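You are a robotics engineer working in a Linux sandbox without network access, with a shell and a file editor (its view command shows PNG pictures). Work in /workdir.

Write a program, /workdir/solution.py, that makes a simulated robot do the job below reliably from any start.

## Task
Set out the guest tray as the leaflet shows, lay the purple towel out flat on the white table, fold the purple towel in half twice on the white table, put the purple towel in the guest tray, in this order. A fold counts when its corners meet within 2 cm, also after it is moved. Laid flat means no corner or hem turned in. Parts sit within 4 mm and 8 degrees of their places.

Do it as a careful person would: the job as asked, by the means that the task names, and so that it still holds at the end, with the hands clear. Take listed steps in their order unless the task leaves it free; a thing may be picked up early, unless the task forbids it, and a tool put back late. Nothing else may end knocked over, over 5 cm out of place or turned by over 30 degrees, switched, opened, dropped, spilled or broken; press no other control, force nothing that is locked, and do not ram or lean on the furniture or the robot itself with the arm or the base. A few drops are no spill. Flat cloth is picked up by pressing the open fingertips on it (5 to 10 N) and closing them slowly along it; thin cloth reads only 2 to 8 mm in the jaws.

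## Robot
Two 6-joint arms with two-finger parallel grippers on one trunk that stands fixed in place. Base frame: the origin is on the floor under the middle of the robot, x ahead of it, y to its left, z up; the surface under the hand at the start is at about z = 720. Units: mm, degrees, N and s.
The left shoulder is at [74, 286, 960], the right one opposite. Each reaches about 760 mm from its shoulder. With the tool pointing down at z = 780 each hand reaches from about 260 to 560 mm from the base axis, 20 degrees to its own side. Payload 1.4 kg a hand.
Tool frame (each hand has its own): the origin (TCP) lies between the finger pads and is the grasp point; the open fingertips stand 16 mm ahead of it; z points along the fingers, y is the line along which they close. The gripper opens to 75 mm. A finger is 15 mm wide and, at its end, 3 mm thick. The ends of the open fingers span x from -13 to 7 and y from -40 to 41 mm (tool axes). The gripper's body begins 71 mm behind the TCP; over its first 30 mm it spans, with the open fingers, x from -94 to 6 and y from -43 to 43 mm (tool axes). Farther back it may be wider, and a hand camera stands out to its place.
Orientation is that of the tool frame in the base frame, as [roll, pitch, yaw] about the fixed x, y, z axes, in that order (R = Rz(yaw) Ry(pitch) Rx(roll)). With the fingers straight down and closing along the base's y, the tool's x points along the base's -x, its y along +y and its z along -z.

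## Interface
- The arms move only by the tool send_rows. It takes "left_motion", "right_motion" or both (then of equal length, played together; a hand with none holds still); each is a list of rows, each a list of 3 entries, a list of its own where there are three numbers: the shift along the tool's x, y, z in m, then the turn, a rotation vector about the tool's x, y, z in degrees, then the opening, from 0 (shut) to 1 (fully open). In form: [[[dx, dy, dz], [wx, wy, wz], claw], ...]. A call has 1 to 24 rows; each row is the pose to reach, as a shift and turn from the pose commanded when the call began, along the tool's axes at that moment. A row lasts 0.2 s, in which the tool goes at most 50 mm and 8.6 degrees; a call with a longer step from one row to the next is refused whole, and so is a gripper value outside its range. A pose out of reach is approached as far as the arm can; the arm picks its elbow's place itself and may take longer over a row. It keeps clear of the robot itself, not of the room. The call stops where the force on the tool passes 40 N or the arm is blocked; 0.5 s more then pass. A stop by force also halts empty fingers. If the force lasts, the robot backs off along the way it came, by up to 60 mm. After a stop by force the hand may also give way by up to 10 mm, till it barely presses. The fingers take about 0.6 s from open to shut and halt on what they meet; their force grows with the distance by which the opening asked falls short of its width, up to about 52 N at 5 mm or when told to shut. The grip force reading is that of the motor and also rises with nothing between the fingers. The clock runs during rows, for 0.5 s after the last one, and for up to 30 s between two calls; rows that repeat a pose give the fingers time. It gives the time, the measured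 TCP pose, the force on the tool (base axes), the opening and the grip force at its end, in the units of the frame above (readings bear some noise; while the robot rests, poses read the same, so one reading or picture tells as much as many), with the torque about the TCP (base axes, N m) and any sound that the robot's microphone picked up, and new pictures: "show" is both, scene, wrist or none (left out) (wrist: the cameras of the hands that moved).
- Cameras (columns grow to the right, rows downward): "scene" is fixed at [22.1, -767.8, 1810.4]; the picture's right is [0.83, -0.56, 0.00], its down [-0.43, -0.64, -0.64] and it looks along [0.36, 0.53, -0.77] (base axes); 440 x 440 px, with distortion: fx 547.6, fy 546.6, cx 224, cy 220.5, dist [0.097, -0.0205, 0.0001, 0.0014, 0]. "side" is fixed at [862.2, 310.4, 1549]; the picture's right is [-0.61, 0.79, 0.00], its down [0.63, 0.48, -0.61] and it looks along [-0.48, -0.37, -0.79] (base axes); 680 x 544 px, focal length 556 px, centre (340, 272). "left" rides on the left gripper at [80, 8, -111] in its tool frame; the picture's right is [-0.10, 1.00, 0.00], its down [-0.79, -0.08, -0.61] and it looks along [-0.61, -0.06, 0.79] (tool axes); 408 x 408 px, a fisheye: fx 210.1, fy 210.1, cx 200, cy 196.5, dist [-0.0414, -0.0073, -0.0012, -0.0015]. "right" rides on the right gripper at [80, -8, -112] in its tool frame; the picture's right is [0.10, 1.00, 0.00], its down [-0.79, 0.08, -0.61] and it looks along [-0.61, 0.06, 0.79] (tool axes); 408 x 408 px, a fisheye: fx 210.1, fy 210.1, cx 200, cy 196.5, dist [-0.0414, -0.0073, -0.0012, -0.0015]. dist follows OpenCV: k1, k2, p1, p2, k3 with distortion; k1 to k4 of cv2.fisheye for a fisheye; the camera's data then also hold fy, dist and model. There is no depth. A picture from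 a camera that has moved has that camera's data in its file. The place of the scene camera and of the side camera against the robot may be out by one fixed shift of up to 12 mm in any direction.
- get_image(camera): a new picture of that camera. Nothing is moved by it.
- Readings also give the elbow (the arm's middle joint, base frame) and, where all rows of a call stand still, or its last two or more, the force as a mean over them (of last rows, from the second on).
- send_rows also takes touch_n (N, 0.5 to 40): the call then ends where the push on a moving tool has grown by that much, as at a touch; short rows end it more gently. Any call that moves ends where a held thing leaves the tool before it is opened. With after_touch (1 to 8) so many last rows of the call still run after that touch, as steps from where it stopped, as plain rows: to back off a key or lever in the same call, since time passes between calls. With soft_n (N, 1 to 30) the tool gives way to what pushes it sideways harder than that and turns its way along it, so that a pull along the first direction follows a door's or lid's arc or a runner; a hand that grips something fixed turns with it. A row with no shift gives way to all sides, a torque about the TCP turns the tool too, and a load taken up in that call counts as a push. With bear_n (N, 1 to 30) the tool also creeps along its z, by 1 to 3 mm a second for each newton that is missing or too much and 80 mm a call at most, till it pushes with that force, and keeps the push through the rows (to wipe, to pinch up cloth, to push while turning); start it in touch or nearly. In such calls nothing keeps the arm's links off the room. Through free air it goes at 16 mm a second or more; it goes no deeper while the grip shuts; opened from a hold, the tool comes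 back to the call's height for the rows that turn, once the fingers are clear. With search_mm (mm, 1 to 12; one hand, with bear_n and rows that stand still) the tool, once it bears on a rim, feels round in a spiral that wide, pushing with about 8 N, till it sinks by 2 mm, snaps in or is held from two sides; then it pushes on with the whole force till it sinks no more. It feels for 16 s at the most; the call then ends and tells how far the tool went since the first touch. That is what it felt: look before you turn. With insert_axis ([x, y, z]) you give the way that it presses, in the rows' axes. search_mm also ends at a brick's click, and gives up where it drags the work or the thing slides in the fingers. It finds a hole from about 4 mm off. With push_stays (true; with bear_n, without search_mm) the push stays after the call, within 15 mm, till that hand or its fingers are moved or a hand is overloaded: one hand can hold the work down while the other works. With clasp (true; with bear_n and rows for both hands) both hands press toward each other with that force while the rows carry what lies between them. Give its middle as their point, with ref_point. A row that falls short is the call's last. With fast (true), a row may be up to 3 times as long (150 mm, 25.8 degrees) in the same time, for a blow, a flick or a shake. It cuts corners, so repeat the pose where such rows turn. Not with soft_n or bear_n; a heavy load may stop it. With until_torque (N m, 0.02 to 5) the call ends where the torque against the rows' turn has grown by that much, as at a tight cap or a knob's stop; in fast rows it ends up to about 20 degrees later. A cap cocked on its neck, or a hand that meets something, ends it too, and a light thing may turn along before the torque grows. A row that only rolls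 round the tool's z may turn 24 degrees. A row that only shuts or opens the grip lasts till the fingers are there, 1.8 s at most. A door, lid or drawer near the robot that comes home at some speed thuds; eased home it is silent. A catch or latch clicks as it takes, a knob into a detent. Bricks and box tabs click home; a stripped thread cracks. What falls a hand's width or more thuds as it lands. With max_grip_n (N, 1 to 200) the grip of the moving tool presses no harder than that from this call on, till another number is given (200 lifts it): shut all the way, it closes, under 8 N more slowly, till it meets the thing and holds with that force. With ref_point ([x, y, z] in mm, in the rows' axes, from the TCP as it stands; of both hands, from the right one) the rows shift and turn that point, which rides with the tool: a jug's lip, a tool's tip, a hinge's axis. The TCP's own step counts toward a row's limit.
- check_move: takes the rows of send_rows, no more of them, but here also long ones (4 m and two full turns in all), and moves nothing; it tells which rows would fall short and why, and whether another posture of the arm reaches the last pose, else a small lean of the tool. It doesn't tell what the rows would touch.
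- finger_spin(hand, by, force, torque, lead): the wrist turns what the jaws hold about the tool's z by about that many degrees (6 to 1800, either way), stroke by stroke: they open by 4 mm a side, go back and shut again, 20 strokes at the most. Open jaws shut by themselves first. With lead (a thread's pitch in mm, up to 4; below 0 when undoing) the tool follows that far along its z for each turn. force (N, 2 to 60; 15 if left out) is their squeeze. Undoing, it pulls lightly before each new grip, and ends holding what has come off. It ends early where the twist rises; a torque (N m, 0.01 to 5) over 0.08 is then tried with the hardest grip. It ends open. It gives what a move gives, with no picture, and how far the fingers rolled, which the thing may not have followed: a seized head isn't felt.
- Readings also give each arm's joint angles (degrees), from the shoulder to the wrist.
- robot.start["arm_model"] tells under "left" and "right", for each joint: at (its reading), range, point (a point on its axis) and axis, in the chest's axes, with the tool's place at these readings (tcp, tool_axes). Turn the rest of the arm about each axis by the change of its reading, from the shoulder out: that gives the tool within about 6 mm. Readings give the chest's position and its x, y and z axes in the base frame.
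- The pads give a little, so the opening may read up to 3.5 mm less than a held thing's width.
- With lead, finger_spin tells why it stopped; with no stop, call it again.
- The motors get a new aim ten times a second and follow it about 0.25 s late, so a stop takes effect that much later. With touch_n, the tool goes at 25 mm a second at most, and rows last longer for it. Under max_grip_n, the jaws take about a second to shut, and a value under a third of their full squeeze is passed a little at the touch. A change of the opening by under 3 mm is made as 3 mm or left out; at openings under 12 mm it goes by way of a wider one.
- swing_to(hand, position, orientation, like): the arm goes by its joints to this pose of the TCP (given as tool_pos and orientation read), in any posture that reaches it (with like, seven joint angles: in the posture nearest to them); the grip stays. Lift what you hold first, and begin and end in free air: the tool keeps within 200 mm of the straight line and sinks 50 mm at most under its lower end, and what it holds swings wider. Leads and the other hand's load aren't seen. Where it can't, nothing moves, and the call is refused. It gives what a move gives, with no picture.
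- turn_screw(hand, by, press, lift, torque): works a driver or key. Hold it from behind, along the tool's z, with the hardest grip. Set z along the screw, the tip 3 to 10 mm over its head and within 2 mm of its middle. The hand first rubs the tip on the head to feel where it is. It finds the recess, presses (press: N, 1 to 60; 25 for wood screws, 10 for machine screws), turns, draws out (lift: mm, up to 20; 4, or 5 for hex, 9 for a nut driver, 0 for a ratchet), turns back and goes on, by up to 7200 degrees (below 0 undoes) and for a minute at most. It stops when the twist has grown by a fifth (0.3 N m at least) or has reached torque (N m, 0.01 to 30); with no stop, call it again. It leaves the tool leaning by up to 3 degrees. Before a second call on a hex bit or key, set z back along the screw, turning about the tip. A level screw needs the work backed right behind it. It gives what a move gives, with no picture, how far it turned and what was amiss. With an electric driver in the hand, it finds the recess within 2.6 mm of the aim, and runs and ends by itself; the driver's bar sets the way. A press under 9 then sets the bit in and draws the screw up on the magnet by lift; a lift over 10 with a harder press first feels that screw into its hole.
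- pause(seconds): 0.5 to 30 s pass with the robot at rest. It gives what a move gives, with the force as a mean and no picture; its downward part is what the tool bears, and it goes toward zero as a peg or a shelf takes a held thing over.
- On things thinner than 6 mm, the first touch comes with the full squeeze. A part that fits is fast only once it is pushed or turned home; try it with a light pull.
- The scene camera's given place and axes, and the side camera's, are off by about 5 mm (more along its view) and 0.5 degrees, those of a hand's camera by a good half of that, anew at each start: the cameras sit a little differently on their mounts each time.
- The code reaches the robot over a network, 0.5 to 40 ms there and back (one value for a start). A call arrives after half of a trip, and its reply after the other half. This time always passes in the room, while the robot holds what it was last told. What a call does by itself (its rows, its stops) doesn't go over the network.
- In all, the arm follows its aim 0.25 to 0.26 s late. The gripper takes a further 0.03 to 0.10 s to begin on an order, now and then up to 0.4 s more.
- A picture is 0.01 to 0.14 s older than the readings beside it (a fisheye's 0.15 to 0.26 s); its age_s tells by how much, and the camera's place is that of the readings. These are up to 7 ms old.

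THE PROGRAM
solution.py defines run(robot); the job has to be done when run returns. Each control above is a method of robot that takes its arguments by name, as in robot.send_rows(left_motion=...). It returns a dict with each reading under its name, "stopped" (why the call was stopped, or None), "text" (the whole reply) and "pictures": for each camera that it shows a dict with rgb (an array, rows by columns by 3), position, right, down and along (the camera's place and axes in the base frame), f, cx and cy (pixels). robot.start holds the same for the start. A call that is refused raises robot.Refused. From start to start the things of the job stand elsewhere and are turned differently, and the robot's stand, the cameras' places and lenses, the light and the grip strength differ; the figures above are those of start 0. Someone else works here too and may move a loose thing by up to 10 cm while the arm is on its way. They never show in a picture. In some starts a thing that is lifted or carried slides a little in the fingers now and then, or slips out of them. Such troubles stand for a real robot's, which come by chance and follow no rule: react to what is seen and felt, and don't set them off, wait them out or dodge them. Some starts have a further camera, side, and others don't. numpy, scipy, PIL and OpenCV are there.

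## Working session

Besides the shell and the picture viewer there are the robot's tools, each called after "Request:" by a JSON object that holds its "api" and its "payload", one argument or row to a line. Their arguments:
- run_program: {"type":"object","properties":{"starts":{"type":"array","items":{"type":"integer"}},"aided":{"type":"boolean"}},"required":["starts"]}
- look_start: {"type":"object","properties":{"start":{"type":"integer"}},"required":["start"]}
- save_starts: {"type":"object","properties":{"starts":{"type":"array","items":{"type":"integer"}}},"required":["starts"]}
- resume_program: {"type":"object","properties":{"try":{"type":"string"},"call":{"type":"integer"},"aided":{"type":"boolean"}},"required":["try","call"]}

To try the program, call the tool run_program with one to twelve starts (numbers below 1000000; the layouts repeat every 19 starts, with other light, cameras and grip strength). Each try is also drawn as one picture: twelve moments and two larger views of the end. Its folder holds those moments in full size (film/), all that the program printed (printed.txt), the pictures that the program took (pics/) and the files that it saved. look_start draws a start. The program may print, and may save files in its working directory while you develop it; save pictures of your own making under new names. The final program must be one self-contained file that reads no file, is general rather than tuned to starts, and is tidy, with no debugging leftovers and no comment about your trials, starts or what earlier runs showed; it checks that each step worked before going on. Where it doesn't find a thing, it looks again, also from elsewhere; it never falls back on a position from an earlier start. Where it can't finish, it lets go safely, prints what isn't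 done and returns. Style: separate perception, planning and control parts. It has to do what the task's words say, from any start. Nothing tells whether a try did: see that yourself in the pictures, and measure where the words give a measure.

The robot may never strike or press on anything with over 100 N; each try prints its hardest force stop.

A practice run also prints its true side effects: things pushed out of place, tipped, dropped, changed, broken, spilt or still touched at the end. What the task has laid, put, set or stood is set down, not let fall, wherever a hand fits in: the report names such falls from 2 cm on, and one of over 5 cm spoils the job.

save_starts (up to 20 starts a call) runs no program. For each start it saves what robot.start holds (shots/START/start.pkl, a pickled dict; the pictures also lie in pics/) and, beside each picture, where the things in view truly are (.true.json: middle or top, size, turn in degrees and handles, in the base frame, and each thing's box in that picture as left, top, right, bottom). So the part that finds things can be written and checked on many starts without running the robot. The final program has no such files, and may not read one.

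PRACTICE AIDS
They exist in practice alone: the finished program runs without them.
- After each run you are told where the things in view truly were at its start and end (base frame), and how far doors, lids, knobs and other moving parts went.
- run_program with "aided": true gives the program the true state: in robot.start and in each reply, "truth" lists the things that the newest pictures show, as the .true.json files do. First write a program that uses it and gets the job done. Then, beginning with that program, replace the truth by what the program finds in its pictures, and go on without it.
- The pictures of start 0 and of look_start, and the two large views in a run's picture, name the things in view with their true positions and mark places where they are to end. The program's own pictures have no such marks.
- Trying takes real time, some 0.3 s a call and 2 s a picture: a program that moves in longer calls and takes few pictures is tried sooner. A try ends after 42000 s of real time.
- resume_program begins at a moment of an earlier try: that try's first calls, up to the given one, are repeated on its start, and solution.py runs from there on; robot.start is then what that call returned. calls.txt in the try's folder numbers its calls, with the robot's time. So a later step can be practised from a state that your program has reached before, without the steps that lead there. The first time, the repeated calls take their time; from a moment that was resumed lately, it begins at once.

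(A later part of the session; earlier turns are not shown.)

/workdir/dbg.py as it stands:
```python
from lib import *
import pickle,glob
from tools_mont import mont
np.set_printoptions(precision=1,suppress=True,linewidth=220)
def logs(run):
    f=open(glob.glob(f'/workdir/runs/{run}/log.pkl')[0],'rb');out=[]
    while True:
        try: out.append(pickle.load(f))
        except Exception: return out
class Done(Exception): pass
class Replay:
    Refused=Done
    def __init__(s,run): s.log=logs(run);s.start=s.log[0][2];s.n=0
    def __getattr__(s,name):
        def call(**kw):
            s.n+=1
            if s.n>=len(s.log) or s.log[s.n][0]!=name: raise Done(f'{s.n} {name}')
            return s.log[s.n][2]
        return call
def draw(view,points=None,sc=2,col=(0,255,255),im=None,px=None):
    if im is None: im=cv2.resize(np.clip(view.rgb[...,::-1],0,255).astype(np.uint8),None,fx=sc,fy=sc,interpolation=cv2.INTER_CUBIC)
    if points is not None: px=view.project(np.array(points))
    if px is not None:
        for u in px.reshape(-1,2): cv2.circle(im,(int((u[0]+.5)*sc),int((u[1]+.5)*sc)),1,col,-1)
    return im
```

Request:
{"api": "run_program", "payload": {
  "starts": [2,21,40,59,78,97,16,7],
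  "aided": true
}}

```text
start 2: the program ran to its end; ended at 147 s after 81 calls; force stops 0; side effects: none; picture: runs/010_start2/film.png
truly, at the start (base frame, mm): small shampoo bottle middle [415.0, -435.0, 770.0], turned -83.0 degrees; small conditioner bottle middle [488.0, -356.0, 770.0], turned -94.0 degrees; small body wash bottle middle [480.0, -435.0, 770.0], turned -97.0 degrees; small lotion bottle middle [415.0, -365.0, 770.0], turned -97.0 degrees; china soap dish middle [325.0, -373.0, 736.0], turned -88.0 degrees; guest soap middle [240.0, -445.0, 739.0], turned -92.0 degrees; cotton pad jar middle [354.0, -460.0, 756.0], turned -68.0 degrees; wooden jar lid middle [228.0, -370.0, 737.0], turned -88.0 degrees; purple towel middle [569.0, 234.0, 733.0], its own corners [[618.0, 57.0, 727.0], [711.0, 312.0, 723.0], [489.0, 411.0, 725.0], [426.0, 160.0, 723.0]], 54% lying open; white table top [565.0, -310.0, 720.0], turned -90.0 degrees; guest tray top [355.0, -105.0, 734.0], turned -90.0 degrees; bamboo guest tray middle [355.0, -162.0, 741.0], turned -90.0 degrees; green work board middle [345.0, -240.0, 724.0], turned -90.0 degrees
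truly, at the end (base frame, mm): small shampoo bottle middle [415.0, -435.0, 770.0], turned -83.0 degrees; small conditioner bottle middle [488.0, -356.0, 770.0], turned -94.0 degrees; small body wash bottle middle [480.0, -435.0, 770.0], turned -97.0 degrees; small lotion bottle middle [415.0, -365.0, 770.0], turned -97.0 degrees; china soap dish middle [325.0, -373.0, 736.0], turned -88.0 degrees; guest soap middle [240.0, -445.0, 739.0], turned -92.0 degrees; cotton pad jar middle [354.0, -460.0, 756.0], turned -68.0 degrees; wooden jar lid middle [228.0, -370.0, 737.0], turned -88.0 degrees; purple towel middle [422.0, 185.0, 734.0], its own corners [[354.0, 101.0, 731.0], [360.0, 113.0, 728.0], [325.0, 97.0, 723.0], [321.0, 109.0, 729.0]], 28% lying open; white table top [565.0, -310.0, 720.0], turned -90.0 degrees; guest tray top [355.0, -105.0, 734.0], turned -90.0 degrees; bamboo guest tray middle [355.0, -162.0, 741.0], turned -90.0 degrees; green work board middle [345.0, -240.0, 724.0], turned -90.0 degrees; guest tray leaflet middle [666.0, -341.0, 853.0], turned -91.0 degrees

start 21: the program ran to its end; ended at 142 s after 83 calls; force stops 0; side effects: none; picture: runs/010_start21/film.png
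truly, at the start (base frame, mm): small shampoo bottle middle [415.0, -435.0, 770.0], turned -83.0 degrees; small conditioner bottle middle [488.0, -356.0, 770.0], turned -94.0 degrees; small body wash bottle middle [480.0, -435.0, 770.0], turned -97.0 degrees; small lotion bottle middle [415.0, -365.0, 770.0], turned -97.0 degrees; china soap dish middle [325.0, -373.0, 736.0], turned -88.0 degrees; guest soap middle [240.0, -445.0, 739.0], turned -92.0 degrees; cotton pad jar middle [354.0, -460.0, 756.0], turned -68.0 degrees; wooden jar lid middle [228.0, -370.0, 737.0], turned -88.0 degrees; purple towel middle [569.0, 234.0, 733.0], its own corners [[618.0, 57.0, 727.0], [711.0, 312.0, 723.0], [489.0, 411.0, 725.0], [426.0, 160.0, 723.0]], 54% lying open; white table top [565.0, -310.0, 720.0], turned -90.0 degrees; guest tray top [355.0, -105.0, 734.0], turned -90.0 degrees; bamboo guest tray middle [355.0, -162.0, 741.0], turned -90.0 degrees; green work board middle [345.0, -240.0, 724.0], turned -90.0 degrees
truly, at the end (base frame, mm): small shampoo bottle middle [415.0, -435.0, 770.0], turned -83.0 degrees; small conditioner bottle middle [488.0, -356.0, 770.0], turned -94.0 degrees; small body wash bottle middle [480.0, -435.0, 770.0], turned -97.0 degrees; small lotion bottle middle [415.0, -365.0, 770.0], turned -97.0 degrees; china soap dish middle [325.0, -373.0, 736.0], turned -88.0 degrees; guest soap middle [240.0, -445.0, 739.0], turned -92.0 degrees; cotton pad jar middle [354.0, -460.0, 756.0], turned -68.0 degrees; wooden jar lid middle [228.0, -370.0, 737.0], turned -88.0 degrees; purple towel middle [417.0, 184.0, 737.0], its own corners [[340.0, 106.0, 723.0], [362.0, 105.0, 725.0], [375.0, 129.0, 723.0], [332.0, 89.0, 723.0]], 24%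 lying open; white table top [565.0, -310.0, 720.0], turned -90.0 degrees; guest tray top [355.0, -105.0, 734.0], turned -90.0 degrees; bamboo guest tray middle [355.0, -162.0, 741.0], turned -90.0 degrees; green work board middle [345.0, -240.0, 724.0], turned -90.0 degrees; guest tray leaflet middle [666.0, -341.0, 853.0], turned -91.0 degrees

start 40: the program ran to its end; ended at 151 s after 81 calls; force stops 0; side effects: none; picture: runs/010_start40/film.png
truly, at the start (base frame, mm): small shampoo bottle middle [415.0, -435.0, 770.0], turned -83.0 degrees; small conditioner bottle middle [488.0, -356.0, 770.0], turned -94.0 degrees; small body wash bottle middle [480.0, -435.0, 770.0], turned -97.0 degrees; small lotion bottle middle [415.0, -365.0, 770.0], turned -97.0 degrees; china soap dish middle [325.0, -373.0, 736.0], turned -88.0 degrees; guest soap middle [240.0, -445.0, 739.0], turned -92.0 degrees; cotton pad jar middle [354.0, -460.0, 756.0], turned -68.0 degrees; wooden jar lid middle [228.0, -370.0, 737.0], turned -88.0 degrees; purple towel middle [569.0, 234.0, 733.0], its own corners [[618.0, 57.0, 727.0], [711.0, 312.0, 723.0], [489.0, 411.0, 725.0], [426.0, 160.0, 723.0]], 54% lying open; white table top [565.0, -310.0, 720.0], turned -90.0 degrees; guest tray top [355.0, -105.0, 734.0], turned -90.0 degrees; bamboo guest tray middle [355.0, -162.0, 741.0], turned -90.0 degrees; green work board middle [345.0, -240.0, 724.0], turned -90.0 degrees
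truly, at the end (base frame, mm): small shampoo bottle middle [415.0, -435.0, 770.0], turned -83.0 degrees; small conditioner bottle middle [488.0, -356.0, 770.0], turned -94.0 degrees; small body wash bottle middle [480.0, -435.0, 770.0], turned -97.0 degrees; small lotion bottle middle [415.0, -365.0, 770.0], turned -97.0 degrees; china soap dish middle [325.0, -373.0, 736.0], turned -88.0 degrees; guest soap middle [240.0, -445.0, 739.0], turned -92.0 degrees; cotton pad jar middle [354.0, -460.0, 756.0], turned -68.0 degrees; wooden jar lid middle [228.0, -370.0, 737.0], turned -88.0 degrees; purple towel middle [408.0, 152.0, 746.0], its own corners [[321.0, 164.0, 723.0], [340.0, 140.0, 722.0], [361.0, 84.0, 723.0], [349.0, 67.0, 723.0]], 20% lying open; white table top [565.0, -310.0, 720.0], turned -90.0 degrees; guest tray top [355.0, -105.0, 734.0], turned -90.0 degrees; bamboo guest tray middle [355.0, -162.0, 741.0], turned -90.0 degrees; green work board middle [345.0, -240.0, 724.0], turned -90.0 degrees; guest tray leaflet middle [666.0, -341.0, 853.0], turned -91.0 degrees

start 59: the program ran to its end; ended at 172 s after 82 calls; force stops 0; side effects: none; picture: runs/010_start59/film.png
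truly, at the start (base frame, mm): small shampoo bottle middle [415.0, -435.0, 770.0], turned -83.0 degrees; small conditioner bottle middle [488.0, -356.0, 770.0], turned -94.0 degrees; small body wash bottle middle [480.0, -435.0, 770.0], turned -97.0 degrees; small lotion bottle middle [415.0, -365.0, 770.0], turned -97.0 degrees; china soap dish middle [325.0, -373.0, 736.0], turned -88.0 degrees; guest soap middle [240.0, -445.0, 739.0], turned -92.0 degrees; cotton pad jar middle [354.0, -460.0, 756.0], turned -68.0 degrees; wooden jar lid middle [228.0, -370.0, 737.0], turned -88.0 degrees; purple towel middle [569.0, 234.0, 733.0], its own corners [[618.0, 57.0, 727.0], [711.0, 312.0, 723.0], [489.0, 411.0, 725.0], [426.0, 160.0, 723.0]], 54% lying open; white table top [565.0, -310.0, 720.0], turned -90.0 degrees; guest tray top [355.0, -105.0, 734.0], turned -90.0 degrees; bamboo guest tray middle [355.0, -162.0, 741.0], turned -90.0 degrees; green work board middle [345.0, -240.0, 724.0], turned -90.0 degrees
truly, at the end (base frame, mm): small shampoo bottle middle [415.0, -435.0, 770.0], turned -83.0 degrees; small conditioner bottle middle [488.0, -356.0, 770.0], turned -94.0 degrees; small body wash bottle middle [480.0, -435.0, 770.0], turned -97.0 degrees; small lotion bottle middle [415.0, -365.0, 770.0], turned -97.0 degrees; china soap dish middle [325.0, -373.0, 736.0], turned -88.0 degrees; guest soap middle [240.0, -445.0, 739.0], turned -92.0 degrees; cotton pad jar middle [354.0, -460.0, 756.0], turned -68.0 degrees; wooden jar lid middle [228.0, -370.0, 737.0], turned -88.0 degrees; purple towel middle [367.0, 167.0, 733.0], its own corners [[300.0, 59.0, 723.0], [293.0, 94.0, 723.0], [285.0, 140.0, 723.0], [296.0, 54.0, 727.0]], 29% lying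 open; white table top [565.0, -310.0, 720.0], turned -90.0 degrees; guest tray top [355.0, -105.0, 734.0], turned -90.0 degrees; bamboo guest tray middle [355.0, -162.0, 741.0], turned -90.0 degrees; green work board middle [345.0, -240.0, 724.0], turned -90.0 degrees; guest tray leaflet middle [666.0, -341.0, 853.0], turned -91.0 degrees

start 78: the program ran to its end; ended at 114 s after 60 calls; force stops 0; side effects: none; picture: runs/010_start78/film.png
truly, at the start (base frame, mm): small shampoo bottle middle [415.0, -435.0, 770.0], turned -83.0 degrees; small conditioner bottle middle [488.0, -356.0, 770.0], turned -94.0 degrees; small body wash bottle middle [480.0, -435.0, 770.0], turned -97.0 degrees; small lotion bottle middle [415.0, -365.0, 770.0], turned -97.0 degrees; china soap dish middle [325.0, -373.0, 736.0], turned -88.0 degrees; guest soap middle [240.0, -445.0, 739.0], turned -92.0 degrees; cotton pad jar middle [354.0, -460.0, 756.0], turned -68.0 degrees; wooden jar lid middle [228.0, -370.0, 737.0], turned -88.0 degrees; purple towel middle [569.0, 234.0, 733.0], its own corners [[618.0, 57.0, 727.0], [711.0, 312.0, 723.0], [489.0, 411.0, 725.0], [426.0, 160.0, 723.0]], 54% lying open; white table top [565.0, -310.0, 720.0], turned -90.0 degrees; guest tray top [355.0, -105.0, 734.0], turned -90.0 degrees; bamboo guest tray middle [355.0, -162.0, 741.0], turned -90.0 degrees; green work board middle [345.0, -240.0, 724.0], turned -90.0 degrees
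truly, at the end (base frame, mm): small shampoo bottle middle [415.0, -435.0, 770.0], turned -83.0 degrees; small conditioner bottle middle [488.0, -356.0, 770.0], turned -94.0 degrees; small body wash bottle middle [480.0, -435.0, 770.0], turned -97.0 degrees; small lotion bottle middle [415.0, -365.0, 770.0], turned -97.0 degrees; china soap dish middle [325.0, -373.0, 736.0], turned -88.0 degrees; guest soap middle [240.0, -445.0, 739.0], turned -92.0 degrees; cotton pad jar middle [354.0, -460.0, 756.0], turned -68.0 degrees; wooden jar lid middle [228.0, -370.0, 737.0], turned -88.0 degrees; purple towel middle [468.0, 190.0, 724.0], its own corners [[663.0, 44.0, 726.0], [674.0, 320.0, 723.0], [262.0, 317.0, 725.0], [275.0, 48.0, 723.0]], 97% lying open; white table top [565.0, -310.0, 720.0], turned -90.0 degrees; guest tray top [355.0, -105.0, 734.0], turned -90.0 degrees; bamboo guest tray middle [355.0, -162.0, 741.0], turned -90.0 degrees; green work board middle [345.0, -240.0, 724.0], turned -90.0 degrees; guest tray leaflet middle [666.0, -341.0, 853.0], turned -91.0 degrees

start 97: the program ran to its end; ended at 76 s after 47 calls; force stops 0; side effects: none; picture: runs/010_start97/film.png
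truly, at the start (base frame, mm): small shampoo bottle middle [415.0, -435.0, 770.0], turned -83.0 degrees; small conditioner bottle middle [488.0, -356.0, 770.0], turned -94.0 degrees; small body wash bottle middle [480.0, -435.0, 770.0], turned -97.0 degrees; small lotion bottle middle [415.0, -365.0, 770.0], turned -97.0 degrees; china soap dish middle [325.0, -373.0, 736.0], turned -88.0 degrees; guest soap middle [240.0, -445.0, 739.0], turned -92.0 degrees; cotton pad jar middle [354.0, -460.0, 756.0], turned -68.0 degrees; wooden jar lid middle [228.0, -370.0, 737.0], turned -88.0 degrees; purple towel middle [569.0, 234.0, 733.0], its own corners [[618.0, 57.0, 727.0], [711.0, 312.0, 723.0], [489.0, 411.0, 725.0], [426.0, 160.0, 723.0]], 54% lying open; white table top [565.0, -310.0, 720.0], turned -90.0 degrees; guest tray top [355.0, -105.0, 734.0], turned -90.0 degrees; bamboo guest tray middle [355.0, -162.0, 741.0], turned -90.0 degrees; green work board middle [345.0, -240.0, 724.0], turned -90.0 degrees
truly, at the end (base frame, mm): small shampoo bottle middle [415.0, -435.0, 770.0], turned -83.0 degrees; small conditioner bottle middle [488.0, -356.0, 770.0], turned -94.0 degrees; small body wash bottle middle [480.0, -435.0, 770.0], turned -97.0 degrees; small lotion bottle middle [415.0, -365.0, 770.0], turned -97.0 degrees; china soap dish middle [325.0, -373.0, 736.0], turned -88.0 degrees; guest soap middle [240.0, -445.0, 739.0], turned -92.0 degrees; cotton pad jar middle [354.0, -460.0, 756.0], turned -68.0 degrees; wooden jar lid middle [228.0, -370.0, 737.0], turned -88.0 degrees; purple towel middle [454.0, 197.0, 723.0], its own corners [[655.0, 71.0, 726.0], [652.0, 342.0, 723.0], [242.0, 315.0, 725.0], [264.0, 47.0, 723.0]], 97% lying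 open; white table top [565.0, -310.0, 720.0], turned -90.0 degrees; guest tray top [355.0, -105.0, 734.0], turned -90.0 degrees; bamboo guest tray middle [355.0, -162.0, 741.0], turned -90.0 degrees; green work board middle [345.0, -240.0, 724.0], turned -90.0 degrees; guest tray leaflet middle [666.0, -341.0, 853.0], turned -91.0 degrees

start 16: the program ran to its end; ended at 145 s after 80 calls; force stops 0; side effects: none; picture: runs/010_start16/film.png
truly, at the start (base frame, mm): small shampoo bottle middle [415.0, -335.0, 770.0], turned -83.0 degrees; small conditioner bottle middle [494.0, -282.0, 770.0], turned -4.0 degrees; small body wash bottle middle [480.0, -335.0, 770.0], turned -97.0 degrees; small lotion bottle middle [415.0, -265.0, 770.0], turned -97.0 degrees; china soap dish middle [325.0, -273.0, 736.0], turned -88.0 degrees; guest soap middle [240.0, -345.0, 739.0], turned -92.0 degrees; cotton pad jar middle [337.0, -353.0, 756.0], turned -90.0 degrees; wooden jar lid middle [228.0, -270.0, 737.0], turned -88.0 degrees; purple towel middle [537.0, 313.0, 733.0], its own corners [[638.0, 160.0, 727.0], [647.0, 431.0, 723.0], [405.0, 456.0, 725.0], [424.0, 199.0, 723.0]], 55% lying open; white table top [565.0, -210.0, 720.0], turned -90.0 degrees; guest tray top [355.0, -5.0, 734.0], turned -90.0 degrees; bamboo guest tray middle [355.0, -62.0, 741.0], turned -90.0 degrees; green work board middle [345.0, -140.0, 724.0], turned -90.0 degrees
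truly, at the end (base frame, mm): small shampoo bottle middle [415.0, -335.0, 770.0], turned -83.0 degrees; small conditioner bottle middle [494.0, -282.0, 770.0], turned -4.0 degrees; small body wash bottle middle [480.0, -335.0, 770.0], turned -97.0 degrees; small lotion bottle middle [415.0, -265.0, 770.0], turned -97.0 degrees; china soap dish middle [325.0, -273.0, 736.0], turned -88.0 degrees; guest soap middle [240.0, -345.0, 739.0], turned -92.0 degrees; cotton pad jar middle [337.0, -353.0, 756.0], turned -90.0 degrees; wooden jar lid middle [228.0, -270.0, 737.0], turned -88.0 degrees; purple towel middle [422.0, 236.0, 738.0], its own corners [[328.0, 314.0, 727.0], [404.0, 275.0, 723.0], [353.0, 295.0, 723.0], [341.0, 335.0, 724.0]], 25% lying open; white table top [565.0, -210.0, 720.0], turned -90.0 degrees; guest tray top [355.0, -5.0, 734.0], turned -90.0 degrees; bamboo guest tray middle [355.0, -62.0, 741.0], turned -90.0 degrees; green work board middle [345.0, -140.0, 724.0], turned -90.0 degrees; guest tray leaflet middle [700.0, -156.0, 853.0], turned -93.0 degrees

start 7: the program ran to its end; ended at 167 s after 92 calls; force stops 0; side effects: none; picture: runs/010_start7/film.png
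truly, at the start (base frame, mm): small shampoo bottle middle [402.0, -365.0, 770.0], turned -173.0 degrees; small conditioner bottle middle [480.0, -265.0, 770.0], turned -84.0 degrees; small body wash bottle middle [480.0, -335.0, 770.0], turned -97.0 degrees; small lotion bottle middle [415.0, -265.0, 770.0], turned -97.0 degrees; china soap dish middle [325.0, -273.0, 736.0], turned -88.0 degrees; guest soap middle [240.0, -345.0, 739.0], turned -92.0 degrees; cotton pad jar middle [337.0, -353.0, 756.0], turned -90.0 degrees; wooden jar lid middle [228.0, -270.0, 737.0], turned -88.0 degrees; purple towel middle [464.0, 329.0, 733.0], its own corners [[498.0, 149.0, 727.0], [612.0, 396.0, 723.0], [398.0, 512.0, 725.0], [316.0, 268.0, 723.0]], 54% lying open; white table top [565.0, -210.0, 720.0], turned -90.0 degrees; guest tray top [355.0, -5.0, 734.0], turned -90.0 degrees; bamboo guest tray middle [355.0, -62.0, 741.0], turned -90.0 degrees; green work board middle [345.0, -140.0, 724.0], turned -90.0 degrees
truly, at the end (base frame, mm): small shampoo bottle middle [402.0, -365.0, 770.0], turned -173.0 degrees; small conditioner bottle middle [480.0, -265.0, 770.0], turned -84.0 degrees; small body wash bottle middle [480.0, -335.0, 770.0], turned -97.0 degrees; small lotion bottle middle [415.0, -265.0, 770.0], turned -97.0 degrees; china soap dish middle [325.0, -273.0, 736.0], turned -88.0 degrees; guest soap middle [240.0, -345.0, 739.0], turned -92.0 degrees; cotton pad jar middle [337.0, -353.0, 756.0], turned -90.0 degrees; wooden jar lid middle [228.0, -270.0, 737.0], turned -88.0 degrees; purple towel middle [400.0, 262.0, 736.0], its own corners [[331.0, 173.0, 726.0], [333.0, 191.0, 724.0], [304.0, 208.0, 723.0], [351.0, 176.0, 736.0]], 26%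 lying open; white table top [565.0, -210.0, 720.0], turned -90.0 degrees; guest tray top [355.0, -5.0, 734.0], turned -90.0 degrees; bamboo guest tray middle [355.0, -62.0, 741.0], turned -90.0 degrees; green work board middle [345.0, -140.0, 724.0], turned -90.0 degrees; guest tray leaflet middle [671.0, -221.0, 853.0], turned -104.0 degrees
```

```bash
cd /workdir; for s in 2 21 40 59; do echo == $s; grep -v taught runs/010_start$s/out.txt | cut -c1-210 | awk 'NR==1 || f; /TOWEL flat/{f=1; print}'; done
```

```text
== 2
('X', 'mid', 7, 'straddle')
#28 t=51 w=466 TOWEL flat [[654, 69, 727], [641, 339, 723], [232, 314, 725], [242, 52, 723]] sides [270 409 262 412] top 737.0 open 0.99
#32 t=67 w=771 pinched right off [ 5.7  4.2 -5.9] rot [ 0.4 -1.3  0.5] w 6.8 g 24.4 F [0.0, -0.8, 7.8]
#33 t=76 w=1088 pinched left off [ 4.6 -2.5 -2.8] rot [-1.2 -0.8  0.3] w 8.4 g 17.2 F [-2.3, -0.5, 8.9]
#37 t=81 w=1247 lifted left tip [240.6 276.5 926.6] w 6.6 g 7.5 right tip [242.4  61.  911.7] w 6.8 g 23.9
#38 t=81 w=1251 TOWEL hang [[229, 40, 736], [246, 306, 760], [199, 313, 753], [205, 38, 737]] sides [267  48 275  24] top 955.0 open 0.13
#39 t=86 w=1386 laid left tip [484.  286.1 734.9] w 6.6 g 7.7 right tip [482.9  59.8 743.9] w 6.7 g 24.0
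#41 t=86 w=1392 TOWEL held [[327, 41, 723], [338, 311, 723], [308, 319, 723], [305, 40, 723]] sides [270  31 279  22] top 767.0 open 0.5
#47 t=95 w=1478 TOWEL fold1 [[326, 41, 723], [337, 311, 723], [307, 319, 723], [305, 40, 723]] sides [270  31 279  21] top 744.0 open 0.54
  GAPS 21.02379604162864 31.04834939252005
   #50 t=101.4 stopped in row 10 (left hand): the held thing left the tool; the commanded pose is now the 
#51 t=103 w=1662 pinched left off [0.6 1.2 1.2] rot [ 0.1  0.1 -0.2] w 9.4 g 54.0 F [-0.1, 1.3, 1.8]
#54 t=108 w=1775 lifted left tip [414.8  62.3 859.8] w 9.1 g 54.1
#56 t=108 w=1782 TOWEL hang [[343, 78, 723], [362, 95, 723], [333, 102, 723], [359, 17, 723]] sides [25 29 88 63] top 883.0 open 0.16
#57 t=112 w=1897 laid left tip [417.3 235.8 741.2] w 9.1 g 53.6
#59 t=112 w=1903 TOWEL held [[342, 100, 723], [359, 110, 723], [330, 120, 723], [310, 111, 723]] sides [19 30 21 33] top 772.0 open 0.26
#65 t=117 w=1977 TOWEL fold2 [[341, 99, 723], [359, 110, 723], [330, 120, 723], [310, 111, 723]] sides [21 30 21 33] top 766.0 open 0.28
  GAPS [21, 24, 31, 33, 49, 22]
#69 t=126 w=2210 pinched left off [ 0.5 -7.1 -0.1] rot [-2.   0.2  0.3] w 13.9 g 53.7 F [-1.1, -0.7, 7.4]
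#72 t=131 w=2357 lifted left tip [425.2 224.  901.9] w 12.4 g 50.4
#74 t=131 w=2362 TOWEL hang [[352, 193, 792], [358, 207, 797], [337, 228, 746], [345, 177, 799]] sides [16 59 73 18] top 944.0 open 0.15
  GAPS [16, 60, 59, 19, 33, 74]
#81 t=147 w=2765 TOWEL again [[354, 101, 731], [360, 113, 728], [325, 97, 723], [321, 109, 729]] sides [13 38 14 34] top 759.0 open 0.28
  GAPS [13, 29, 38, 34, 39, 13]
== 21
('X', 'mid', 12, 'top')
#28 t=50 w=509 TOWEL flat [[647, 73, 727], [628, 343, 723], [223, 317, 725], [238, 46, 723]] sides [270 405 271 409] top 728.0 open 0.98
#32 t=66 w=867 pinched right off [ 5.2  4.1 -6.9] rot [ 0.5 -1.5  0.3] w 7.3 g 15.7 F [-0.3, -1.6, 8.2]
   #33 t=69.8 stopped in row 10 (left hand): the held thing left the tool; the commanded pose is now the 
#34 t=76 w=1230 pinched left off [ 4.7 -3.3  1.7] rot [-1.5 -0.8  0.5] w 7.0 g 11.9 F [-1.1, 0.4, 1.8]
#38 t=80 w=1366 lifted left tip [242.4 286.4 926.5] w 7.0 g 11.9 right tip [241.   63.5 926.7] w 7.3 g 15.6
#39 t=80 w=1368 TOWEL hang [[251, 34, 750], [261, 306, 765], [222, 294, 728], [236, 20, 754]] sides [272  55 275  20] top 939.0 open 0.11
#40 t=85 w=1499 laid left tip [483.4 287.7 733.4] w 7.0 g 11.0 right tip [485.9  55.6 741.3] w 7.3 g 15.1
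#42 t=85 w=1505 TOWEL held [[322, 38, 723], [341, 312, 725], [293, 301, 723], [313, 23, 723]] sides [274  49 278  17] top 760.0 open 0.51
#48 t=94 w=1581 TOWEL fold1 [[323, 38, 723], [341, 312, 725], [293, 301, 723], [313, 23, 723]] sides [274  49 278  18] top 745.0 open 0.55
  GAPS 18.027756377319946 49.24428900898052
#52 t=103 w=1776 pinched left off [ 0.7 -2.6 -1.4] rot [-0.1  1.  -0.2] w 10.9 g 54.1 F [-3.2, 2.3, 12.7]
#55 t=107 w=1912 lifted left tip [410.6  62.6 849.3] w 9.0 g 48.9
#57 t=107 w=1920 TOWEL hang [[354, 77, 725], [377, 108, 723], [331, 118, 728], [330, 64, 723]] sides [38 47 54 27] top 877.0 open 0.14
#58 t=111 w=2007 laid left tip [417.8 236.  742.3] w 9.0 g 48.8
#60 t=111 w=2013 TOWEL held [[340, 122, 723], [386, 151, 723], [316, 167, 723], [325, 105, 723]] sides [54 71 62 22] top 771.0 open 0.26
#66 t=117 w=2102 TOWEL fold2 [[338, 121, 723], [386, 150, 723], [316, 167, 723], [321, 105, 723]] sides [56 72 62 23] top 764.0 open 0.27
  GAPS [56, 51, 72, 23, 79, 62]
   #70 t=124.5 stopped in row 9 (left hand): the held thing left the tool; the commanded pose is now the  
#71 t=126 w=2363 pinched left off [ 1.1 -9.3  5.3] rot [-2.5  0.6 -0. ] w 14.6 g 53.9 F [0.0, -0.1, 3.5]
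#74 t=130 w=2500 lifted left tip [433.7 218.5 929. ] w 14.3 g 53.8
#76 t=130 w=2508 TOWEL hang [[359, 188, 819], [382, 189, 817], [379, 227, 782], [353, 179, 810]] sides [23 51 61 14] top 969.0 open 0.15
  GAPS [23, 57, 52, 14, 31, 61]
#83 t=142 w=2791 TOWEL again [[340, 106, 723], [362, 105, 725], [375, 129, 723], [332, 89, 723]] sides [22 27 58 18] top 766.0 open 0.24
  GAPS [22, 42, 27, 19, 34, 59]
== 40
('X', 'hem', 9, 'scoop')
#28 t=50 w=473 TOWEL flat [[646, 67, 727], [640, 336, 723], [232, 322, 725], [237, 52, 723]] sides [269 408 270 409] top 728.0 open 1.0
#32 t=65 w=799 pinched right off [ 5.1  3.6 -6.3] rot [ 0.3 -1.6  0.1] w 7.4 g 16.9 F [-1.9, -3.0, 8.7]
#33 t=74 w=1140 pinched left off [ 0.9 -2.6 -1.1] rot [-1.   0.2  0.2] w 7.7 g 10.8 F [-2.5, 0.0, 8.6]
#37 t=79 w=1286 lifted left tip [241.9 281.5 922.8] w 4.2 g 54.1 right tip [239.9  61.9 910. ] w 7.0 g 16.6
#38 t=79 w=1288 TOWEL hang [[242, 38, 735], [256, 274, 750], [238, 305, 727], [237, 29, 733]] sides [236  42 276  10] top 935.0 open 0.13
#39 t=83 w=1412 laid left tip [485.1 287.6 734.4] w 4.2 g 53.9 right tip [485.6  55.7 742.9] w 7.0 g 16.9
#41 t=83 w=1417 TOWEL held [[326, 38, 723], [338, 309, 723], [296, 306, 723], [312, 27, 723]] sides [271  42 279  17] top 760.0 open 0.5
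#47 t=98 w=1604 TOWEL fold1 [[326, 38, 723], [338, 309, 723], [296, 306, 723], [311, 27, 723]] sides [271  42 279  18] top 745.0 open 0.54
  GAPS 18.601075237738275 42.1070065428546
#51 t=106 w=1782 pinched left off [ 0.6 -5.2  0.3] rot [-0.9  0.8 -0.1] w 8.3 g 53.0 F [-1.1, -0.6, 10.5]
#54 t=110 w=1938 lifted left tip [371.1  64.8 851.1] w 8.0 g 50.7
#56 t=110 w=1942 TOWEL hang [[317, 41, 745], [325, 69, 724], [301, 57, 741], [313, 37, 739]] sides [35 31 23  8] top 880.0 open 0.16
#57 t=114 w=2063 laid left tip [376.5 235.7 741.5] w 8.0 g 51.3
#59 t=114 w=2068 TOWEL held [[309, 143, 725], [331, 108, 723], [286, 166, 723], [300, 135, 723]] sides [41 73 34 12] top 770.0 open 0.25
#65 t=120 w=2157 TOWEL fold2 [[308, 137, 724], [327, 103, 723], [284, 163, 723], [299, 129, 723]] sides [38 73 37 12] top 767.0 open 0.28
  GAPS [39, 35, 74, 12, 38, 37]
   #67 t=123.5 stopped in row 5 (left hand): the force on the tool changed by as much as was asked; the c 
#70 t=132 w=2426 scooped left tip [404.1 219.6 733.3] w 6.7 g 8.4
#72 t=135 w=2500 lifted left tip [399.3 226.2 901.5] w 3.8 g 54.3
#74 t=135 w=2506 TOWEL hang [[315, 171, 723], [331, 140, 723], [328, 253, 758], [334, 211, 748]] sides [ 34 118  43  50] top 912.0 open 0.15
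  GAPS [35, 90, 118, 51, 75, 44]
#81 t=151 w=2895 TOWEL again [[321, 164, 723], [340, 140, 722], [361, 84, 723], [349, 67, 723]] sides [ 30  59  20 100] top 787.0 open 0.2
  GAPS [31, 89, 60, 101, 74, 21]
== 59
('X', 'two', 9, 'straddle')
#28 t=49 w=457 TOWEL flat [[651, 70, 727], [639, 340, 723], [233, 324, 725], [238, 51, 723]] sides [270 406 273 413] top 728.0 open 1.0
#32 t=60 w=618 pinched right off [ 3.7  5.1 -4.9] rot [ 0.8 -1.1  0.4] w 4.0 g 53.2 F [-2.0, -1.3, 7.3]
#33 t=69 w=938 pinched left off [ 1.9 -3.1 -1.6] rot [-1.2 -0.2  0.3] w 7.3 g 13.3 F [-1.7, 0.0, 8.1]
#37 t=74 w=1070 lifted left tip [241.4 279.8 922.5] w 6.2 g 8.0 right tip [240.9  61.4 911.6] w 3.9 g 53.4
#38 t=74 w=1072 TOWEL hang [[239, 40, 724], [249, 309, 747], [235, 304, 732], [227, 25, 734]] sides [270  21 279  21] top 941.0 open 0.1
#39 t=79 w=1201 laid left tip [483.7 288.1 735.1] w 6.3 g 8.1 right tip [486.3  59.9 745.1] w 3.9 g 52.5
#41 t=79 w=1208 TOWEL held [[316, 39, 723], [330, 314, 723], [302, 306, 723], [312, 28, 728]] sides [275  29 278  12] top 758.0 open 0.49
#47 t=97 w=1514 TOWEL fold1 [[315, 39, 723], [329, 314, 724], [301, 306, 723], [312, 28, 728]] sides [275  29 278  12] top 744.0 open 0.52
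  GAPS 11.40175425099138 29.120439557122072
   #48 t=100.0  ['left hand out of reach, approached as far as the arm can:row 9 (row 9: the arm would meet the other arm; short by 10.0 mm and 0']
#51 t=113 w=1874 pinched right off [ 4.9  3.6 -3.9] rot [ 0.2 -1.6 -0.5] w 8.8 g 19.8 F [-1.3, -3.3, 8.3]
#52 t=121 w=2185 pinched left off [-9.5 -3.1 -3.8] rot [-0.   2.9 -0.1] w 4.6 g 54.2 F [-3.5, 0.2, 9.7]
#56 t=126 w=2347 lifted left tip [436.3  53.7 845.2] w 4.4 g 54.0 right tip [297.4  49.9 842.1] w 8.5 g 17.4
#57 t=126 w=2350 TOWEL hang [[276, 8, 723], [293, 68, 731], [276, 60, 741], [281, 3, 726]] sides [62 21 59  7] top 862.0 open 0.18
#58 t=129 w=2453 laid left tip [439.6 221.3 740.5] w 4.4 g 54.2 right tip [302.4 220.7 748.6] w 8.5 g 18.0
#60 t=129 w=2459 TOWEL held [[259, 108, 723], [287, 168, 739], [280, 157, 734], [258, 105, 728]] sides [68 13 56  5] top 766.0 open 0.28
#66 t=138 w=2566 TOWEL fold2 [[261, 101, 723], [289, 161, 736], [281, 151, 729], [260, 97, 729]] sides [67 14 57  7] top 757.0 open 0.29
  GAPS [66, 54, 13, 4, 70, 58]
#70 t=152 w=2920 pinched left off [ 2.4 -9.   2. ] rot [-3.   0.1 -0.2] w 8.4 g 45.9 F [-0.2, -1.2, 11.0]
#73 t=156 w=3011 lifted left tip [362.  242.6 910.1] w 8.1 g 44.3
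#75 t=156 w=3015 TOWEL hang [[296, 199, 752], [302, 237, 773], [300, 284, 780], [296, 193, 759]] sides [43 47 93  9] top 934.0 open 0.14
  GAPS [44, 90, 48, 9, 47, 93]
#82 t=172 w=3261 TOWEL again [[300, 59, 723], [293, 94, 723], [285, 140, 723], [296, 54, 727]] sides [35 46 86  7] top 757.0 open 0.29
  GAPS [36, 82, 47, 6, 40, 87]
```

```bash
cd /workdir; for s in 78 97 16 7; do echo == $s; grep -v taught runs/010_start$s/out.txt | cut -c1-210 | awk 'NR==1 || f; /TOWEL flat/{f=1; print}'; done; cat pics.py; ls runs/010_start2/pics
```

```text
== 78
('classic', 'edge', 9, 'straddle')
#39 t=81 w=1086 TOWEL flat [[663, 44, 726], [674, 320, 723], [262, 317, 725], [275, 48, 723]] sides [276 412 269 388] top 742.0 open 0.97
   #40 t=82.8  ['right hand out of reach, approached as far as the arm can:row 7 (row 7: the arm would meet the other arm; short by 30.0 mm and 6']
   #41 t=84.0  ['right hand out of reach, approached as far as the arm can:row 3 (row 3: the arm would meet the other arm; short by 5.0 mm and 0.']
   #42 t=84.7  ['right hand out of reach, approached as far as the arm can:row 1 (row 1: the arm would meet the other arm; short by 22.0 mm and 2']
#43 t=88 w=1117 pinched right off [  5.2 -16.1  34.4] rot [ 3.1 -0.9 -3.1] w 0.0 g 41.9 F [-0.2, -0.4, 0.2]
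#44 t=92 w=1133 pinched left off [ 61.2 -41.2  70.6] rot [  0.1  -0.8 -32.8] w 0.0 g 36.5 F [-0.3, -0.6, 2.3]
#48 t=96 w=1156 lifted left tip [267.5 284.3 873.8] w 0.0 g 37.2 right tip [266.2  67.5 876.6] w 0.0 g 41.6
#50 t=96 w=1160 TOWEL hang [[663, 44, 726], [674, 320, 723], [262, 317, 725], [275, 48, 723]] sides [276 412 269 388] top 742.0 open 0.97
#52 t=103 w=1196 laid left tip [660.2 299.9 728.8] w 0.0 g 37.4 right tip [654.9  65.3 742.8] w 0.0 g 41.2
#54 t=103 w=1201 TOWEL held [[663, 44, 726], [674, 320, 723], [262, 317, 725], [275, 48, 723]] sides [276 412 269 388] top 742.0 open 0.97
#60 t=114 w=1248 TOWEL fold1 [[663, 44, 726], [674, 320, 723], [262, 317, 725], [275, 48, 723]] sides [276 412 269 388] top 742.0 open 0.97
  GAPS 388.0206180088888 412.01092218532267
== 97
('Y', 'mid', 9, 'straddle')
#28 t=54 w=556 TOWEL flat [[655, 71, 726], [652, 342, 723], [242, 315, 725], [264, 47, 723]] sides [271 410 268 391] top 733.0 open 0.97
   #29 t=56.4  ['right hand out of reach, approached as far as the arm can:row 8 (row 8: the arm would meet the other arm; short by 19.0 mm and 1']
   #30 t=57.2 stopped in row 2 (left hand): the arm was blocked (forearm on the other arm); the commande 
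   #31 t=58.0 stopped in row 2 (left hand): the arm was blocked (forearm on the other arm); the commande ['left hand out of reach, approached as far as the arm can:row 1 (row 1: the arm would meet the other arm
#32 t=62 w=587 pinched right off [ 11.9 -84.4  72.3] rot [ 3.  -1.4  3.5] w 0.0 g 41.9 F [0.5, 0.5, -0.1]
#33 t=65 w=598 pinched left off [ 3.8  7.7 15. ] rot [ 0.  -0.4  0.9] w 0.0 g 36.9 F [-3.3, 0.3, 0.0]
   #37 t=67.6  ['right hand out of reach, approached as far as the arm can:row 1 (row 1: the arm would meet the other arm; short by 7.0 mm and 0.']
#37 t=68 w=610 lifted left tip [634.7 216.9 749.4] w 0.0 g 36.2 right tip [298.2 100.5 809. ] w 0.0 g 41.9
#38 t=68 w=612 TOWEL hang [[655, 71, 726], [652, 342, 723], [242, 315, 725], [264, 47, 723]] sides [271 410 268 391] top 733.0 open 0.97
   #39 t=69.1  ['left hand out of reach, approached as far as the arm can:row 1 (row 1: the arm would meet the other arm; short by 16.0 mm and 1', 'right hand out of reach, approached as far as the arm can:row 
#39 t=69 w=618 laid left tip [634.8 217.  749.7] w 0.0 g 36.4 right tip [298.3 100.6 809. ] w 0.0 g 41.8
#41 t=69 w=621 TOWEL held [[655, 71, 726], [652, 342, 723], [242, 315, 725], [264, 47, 723]] sides [271 410 268 391] top 733.0 open 0.97
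   #43 t=71.6  ['right hand out of reach, approached as far as the arm can:row 1 (row 1: the arm would meet the other arm; short by 11.0 mm and 0']
#47 t=76 w=655 TOWEL fold1 [[655, 71, 726], [652, 342, 723], [242, 315, 725], [264, 47, 723]] sides [271 410 268 391] top 733.0 open 0.97
  GAPS 271.01660465735307 268.9014689435519
== 16
('X', 'edge', 9, 'scoop')
#28 t=44 w=299 TOWEL flat [[641, 161, 727], [645, 431, 723], [230, 405, 725], [243, 163, 723]] sides [270 415 242 398] top 747.0 open 0.96
#32 t=60 w=525 pinched right off [13.1 19.6 -2.8] rot [ 4.4 -2.5  0.8] w 7.9 g 6.8 F [-2.6, -2.3, 7.3]
#33 t=70 w=812 pinched left off [ 2.7 -2.4 -2.5] rot [-1.  -0.5  0.2] w 5.2 g 56.7 F [-1.8, 0.1, 8.2]
#37 t=75 w=985 lifted left tip [242.6 356.3 921.9] w 5.2 g 56.7 right tip [237.2 159.5 904.9] w 4.5 g 51.7
#38 t=75 w=989 TOWEL hang [[272, 136, 723], [249, 380, 740], [229, 416, 759], [238, 140, 727]] sides [245  45 277  34] top 949.0 open 0.13
#39 t=80 w=1172 laid left tip [483.3 350.5 736.3] w 5.2 g 57.0 right tip [483.3 155.8 738.7] w 4.1 g 50.9
#41 t=80 w=1178 TOWEL held [[310, 128, 723], [327, 398, 723], [319, 406, 729], [309, 128, 729]] sides [270  12 278   6] top 764.0 open 0.47
#47 t=94 w=1369 TOWEL fold1 [[310, 127, 723], [326, 398, 723], [318, 405, 730], [309, 127, 729]] sides [271  12 278   6] top 750.0 open 0.5
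  GAPS 1.0 10.63014581273465
#51 t=107 w=1688 pinched left off [-2.1  4.8 -2. ] rot [1.5 0.8 0.2] w 7.7 g 18.7 F [-2.1, 1.4, 10.2]
#54 t=111 w=1795 lifted left tip [410.3 250.3 826.1] w 7.0 g 15.5
#56 t=111 w=1800 TOWEL hang [[334, 210, 821], [321, 380, 723], [312, 387, 730], [328, 219, 834]] sides [196  13 198  16] top 859.0 open 0.33
#57 t=114 w=1859 laid left tip [419.8 376.5 750.2] w 7.0 g 16.1
#59 t=114 w=1864 TOWEL held [[336, 349, 750], [321, 381, 723], [312, 387, 730], [344, 422, 774]] sides [44 12 64 77] top 785.0 open 0.25
#65 t=119 w=1957 TOWEL fold2 [[333, 420, 734], [321, 381, 724], [312, 387, 731], [343, 438, 724]] sides [42 12 60 22] top 770.0 open 0.28
  GAPS [41, 39, 11, 21, 61, 60]
#70 t=128 w=2077 scooped left tip [431.3 314.4 732.6] w 9.0 g 57.1
#72 t=130 w=2182 lifted left tip [427.  310.3 897.6] w 8.5 g 57.2
#74 t=130 w=2187 TOWEL hang [[355, 316, 774], [387, 251, 775], [368, 267, 762], [364, 322, 750]] sides [72 28 56 26] top 928.0 open 0.12
  GAPS [72, 52, 28, 26, 79, 56]
#80 t=145 w=2499 TOWEL again [[328, 314, 727], [404, 275, 723], [353, 295, 723], [341, 335, 724]] sides [85 54 41 24] top 784.0 open 0.25
  GAPS [85, 31, 55, 25, 87, 42]
== 7
('X', 'hem', 12, 'straddle')
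#39 t=68 w=711 TOWEL flat [[616, 139, 726], [642, 411, 723], [226, 408, 725], [240, 168, 723]] sides [273 416 240 377] top 747.0 open 0.92
#43 t=84 w=1019 pinched right off [13.1 15.8 -2.6] rot [ 3.6 -2.9  0.7] w 8.2 g 12.1 F [-2.7, -3.4, 7.6]
#44 t=92 w=1312 pinched left off [ 3.5 -1.3 -3.4] rot [-0.6 -0.7  0.3] w 7.8 g 10.4 F [-2.4, 0.3, 8.1]
#48 t=97 w=1447 lifted left tip [243.4 357.3 922.3] w 7.4 g 9.8 right tip [238.7 158.9 900.1] w 7.4 g 8.7
#49 t=97 w=1449 TOWEL hang [[262, 151, 723], [244, 347, 740], [210, 416, 752], [250, 155, 723]] sides [197  77 265  12] top 939.0 open 0.16
#50 t=102 w=1576 laid left tip [482.1 358.9 734.2] w 7.4 g 9.6 right tip [480.1 157.8 741.2] w 7.4 g 8.8
#52 t=102 w=1581 TOWEL held [[315, 132, 723], [331, 383, 723], [303, 408, 723], [308, 131, 727]] sides [251  37 277   8] top 756.0 open 0.47
#58 t=116 w=1801 TOWEL fold1 [[316, 132, 723], [329, 383, 723], [300, 408, 723], [309, 131, 727]] sides [251  38 277   8] top 755.0 open 0.5
  GAPS 7.0710678118654755 38.28837943815329
#62 t=125 w=2012 pinched left off [-0.3 -0.7 -2.9] rot [0.3 0.6 0.3] w 8.2 g 45.1 F [-1.8, 0.1, 13.1]
#65 t=129 w=2135 lifted left tip [365.7 162.5 855.1] w 8.2 g 43.1
#67 t=129 w=2140 TOWEL hang [[322, 134, 732], [317, 160, 731], [288, 170, 739], [341, 137, 737]] sides [26 31 62 19] top 885.0 open 0.13
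#68 t=132 w=2257 laid left tip [372.6 337.9 741.6] w 8.2 g 43.6
#70 t=132 w=2261 TOWEL held [[312, 222, 730], [310, 236, 724], [280, 255, 723], [335, 219, 738]] sides [15 35 67 24] top 791.0 open 0.23
#76 t=138 w=2324 TOWEL fold2 [[311, 222, 729], [310, 236, 723], [279, 255, 723], [334, 218, 737]] sides [15 36 67 24] top 792.0 open 0.25
  GAPS [14, 46, 36, 23, 30, 66]
#80 t=150 w=2696 pinched left off [ 2.5 -5.6  5.8] rot [-1.8 -0.2 -0.4] w 9.8 g 52.6 F [-0.3, -1.7, 14.9]
#83 t=155 w=2814 lifted left tip [400.4 349.5 913.1] w 9.4 g 49.5
#85 t=155 w=2820 TOWEL hang [[333, 320, 769], [331, 332, 779], [311, 359, 771], [355, 322, 781]] sides [15 34 58 25] top 934.0 open 0.15
  GAPS [16, 45, 35, 25, 26, 58]
#92 t=166 w=3035 TOWEL again [[331, 173, 726], [333, 191, 724], [304, 208, 723], [351, 176, 736]] sides [18 33 58 22] top 786.0 open 0.26
  GAPS [18, 44, 34, 20, 23, 57]
import sys
from dbg import *
# pics.py run from to cams cols scale
run,a,b,cams,cols,sc=sys.argv[1],int(sys.argv[2]),int(sys.argv[3]),sys.argv[4].split(','),int(sys.argv[5]),float(sys.argv[6]);ims=[];lab=[]
for r in run.split(','):
  for n,(name,kw,res) in enumerate(logs(r)):
    for c,p in res.get('pictures',{}).items():
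        if a<=n<=b and c in cams:
            im=np.asarray(p['rgb'])[...,::-1]
            im=im[:290] if c in('left','right') else cv2.resize(im,(408,int(408*im.shape[0]/im.shape[1])),interpolation=cv2.INTER_AREA)
            ims.append(np.ascontiguousarray((255*(im/255.)**.75).astype(np.uint8)));lab.append(f'{r[9:]} {n}{c[0]}')
mont(ims,'tmp/a.png',cols,sc,lab)
000_left.json
000_left.png
000_right.json
000_right.png
000_scene.json
000_scene.png
000_side.json
000_side.png
001_left.json
001_left.png
003_left.json
003_left.png
006_left.json
006_left.png
008_left.json
008_left.png
012_right.json
012_right.png
015_right.json
015_right.png
017_right.json
017_right.png
020_right.json
020_right.png
035_left.json
035_left.png
036_side.json
036_side.png
046_left.json
046_left.png
047_right.json
047_right.png
049_side.json
049_side.png
052_left.json
052_left.png
053_right.json
053_right.png
059_left.json
059_left.png
060_side.json
060_side.png
067_left.json
067_left.png
070_side.json
070_side.png
071_right.json
071_right.png
073_left.json
073_left.png
074_right.json
074_right.png
080_left.json
080_left.png
081_side.json
081_side.png
089_left.json
089_left.png
091_side.json
091_side.png
092_right.json
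092_right.png
100_left.json
100_left.png
101_side.json
101_side.png
```

```bash
cd /workdir; python pics.py 010_start2 20 200 side 5 0.95; cp tmp/a.png tmp/b.png; python pics.py 010_start2 26 200 left,right 5 0.95
```

```text
(no output)
```

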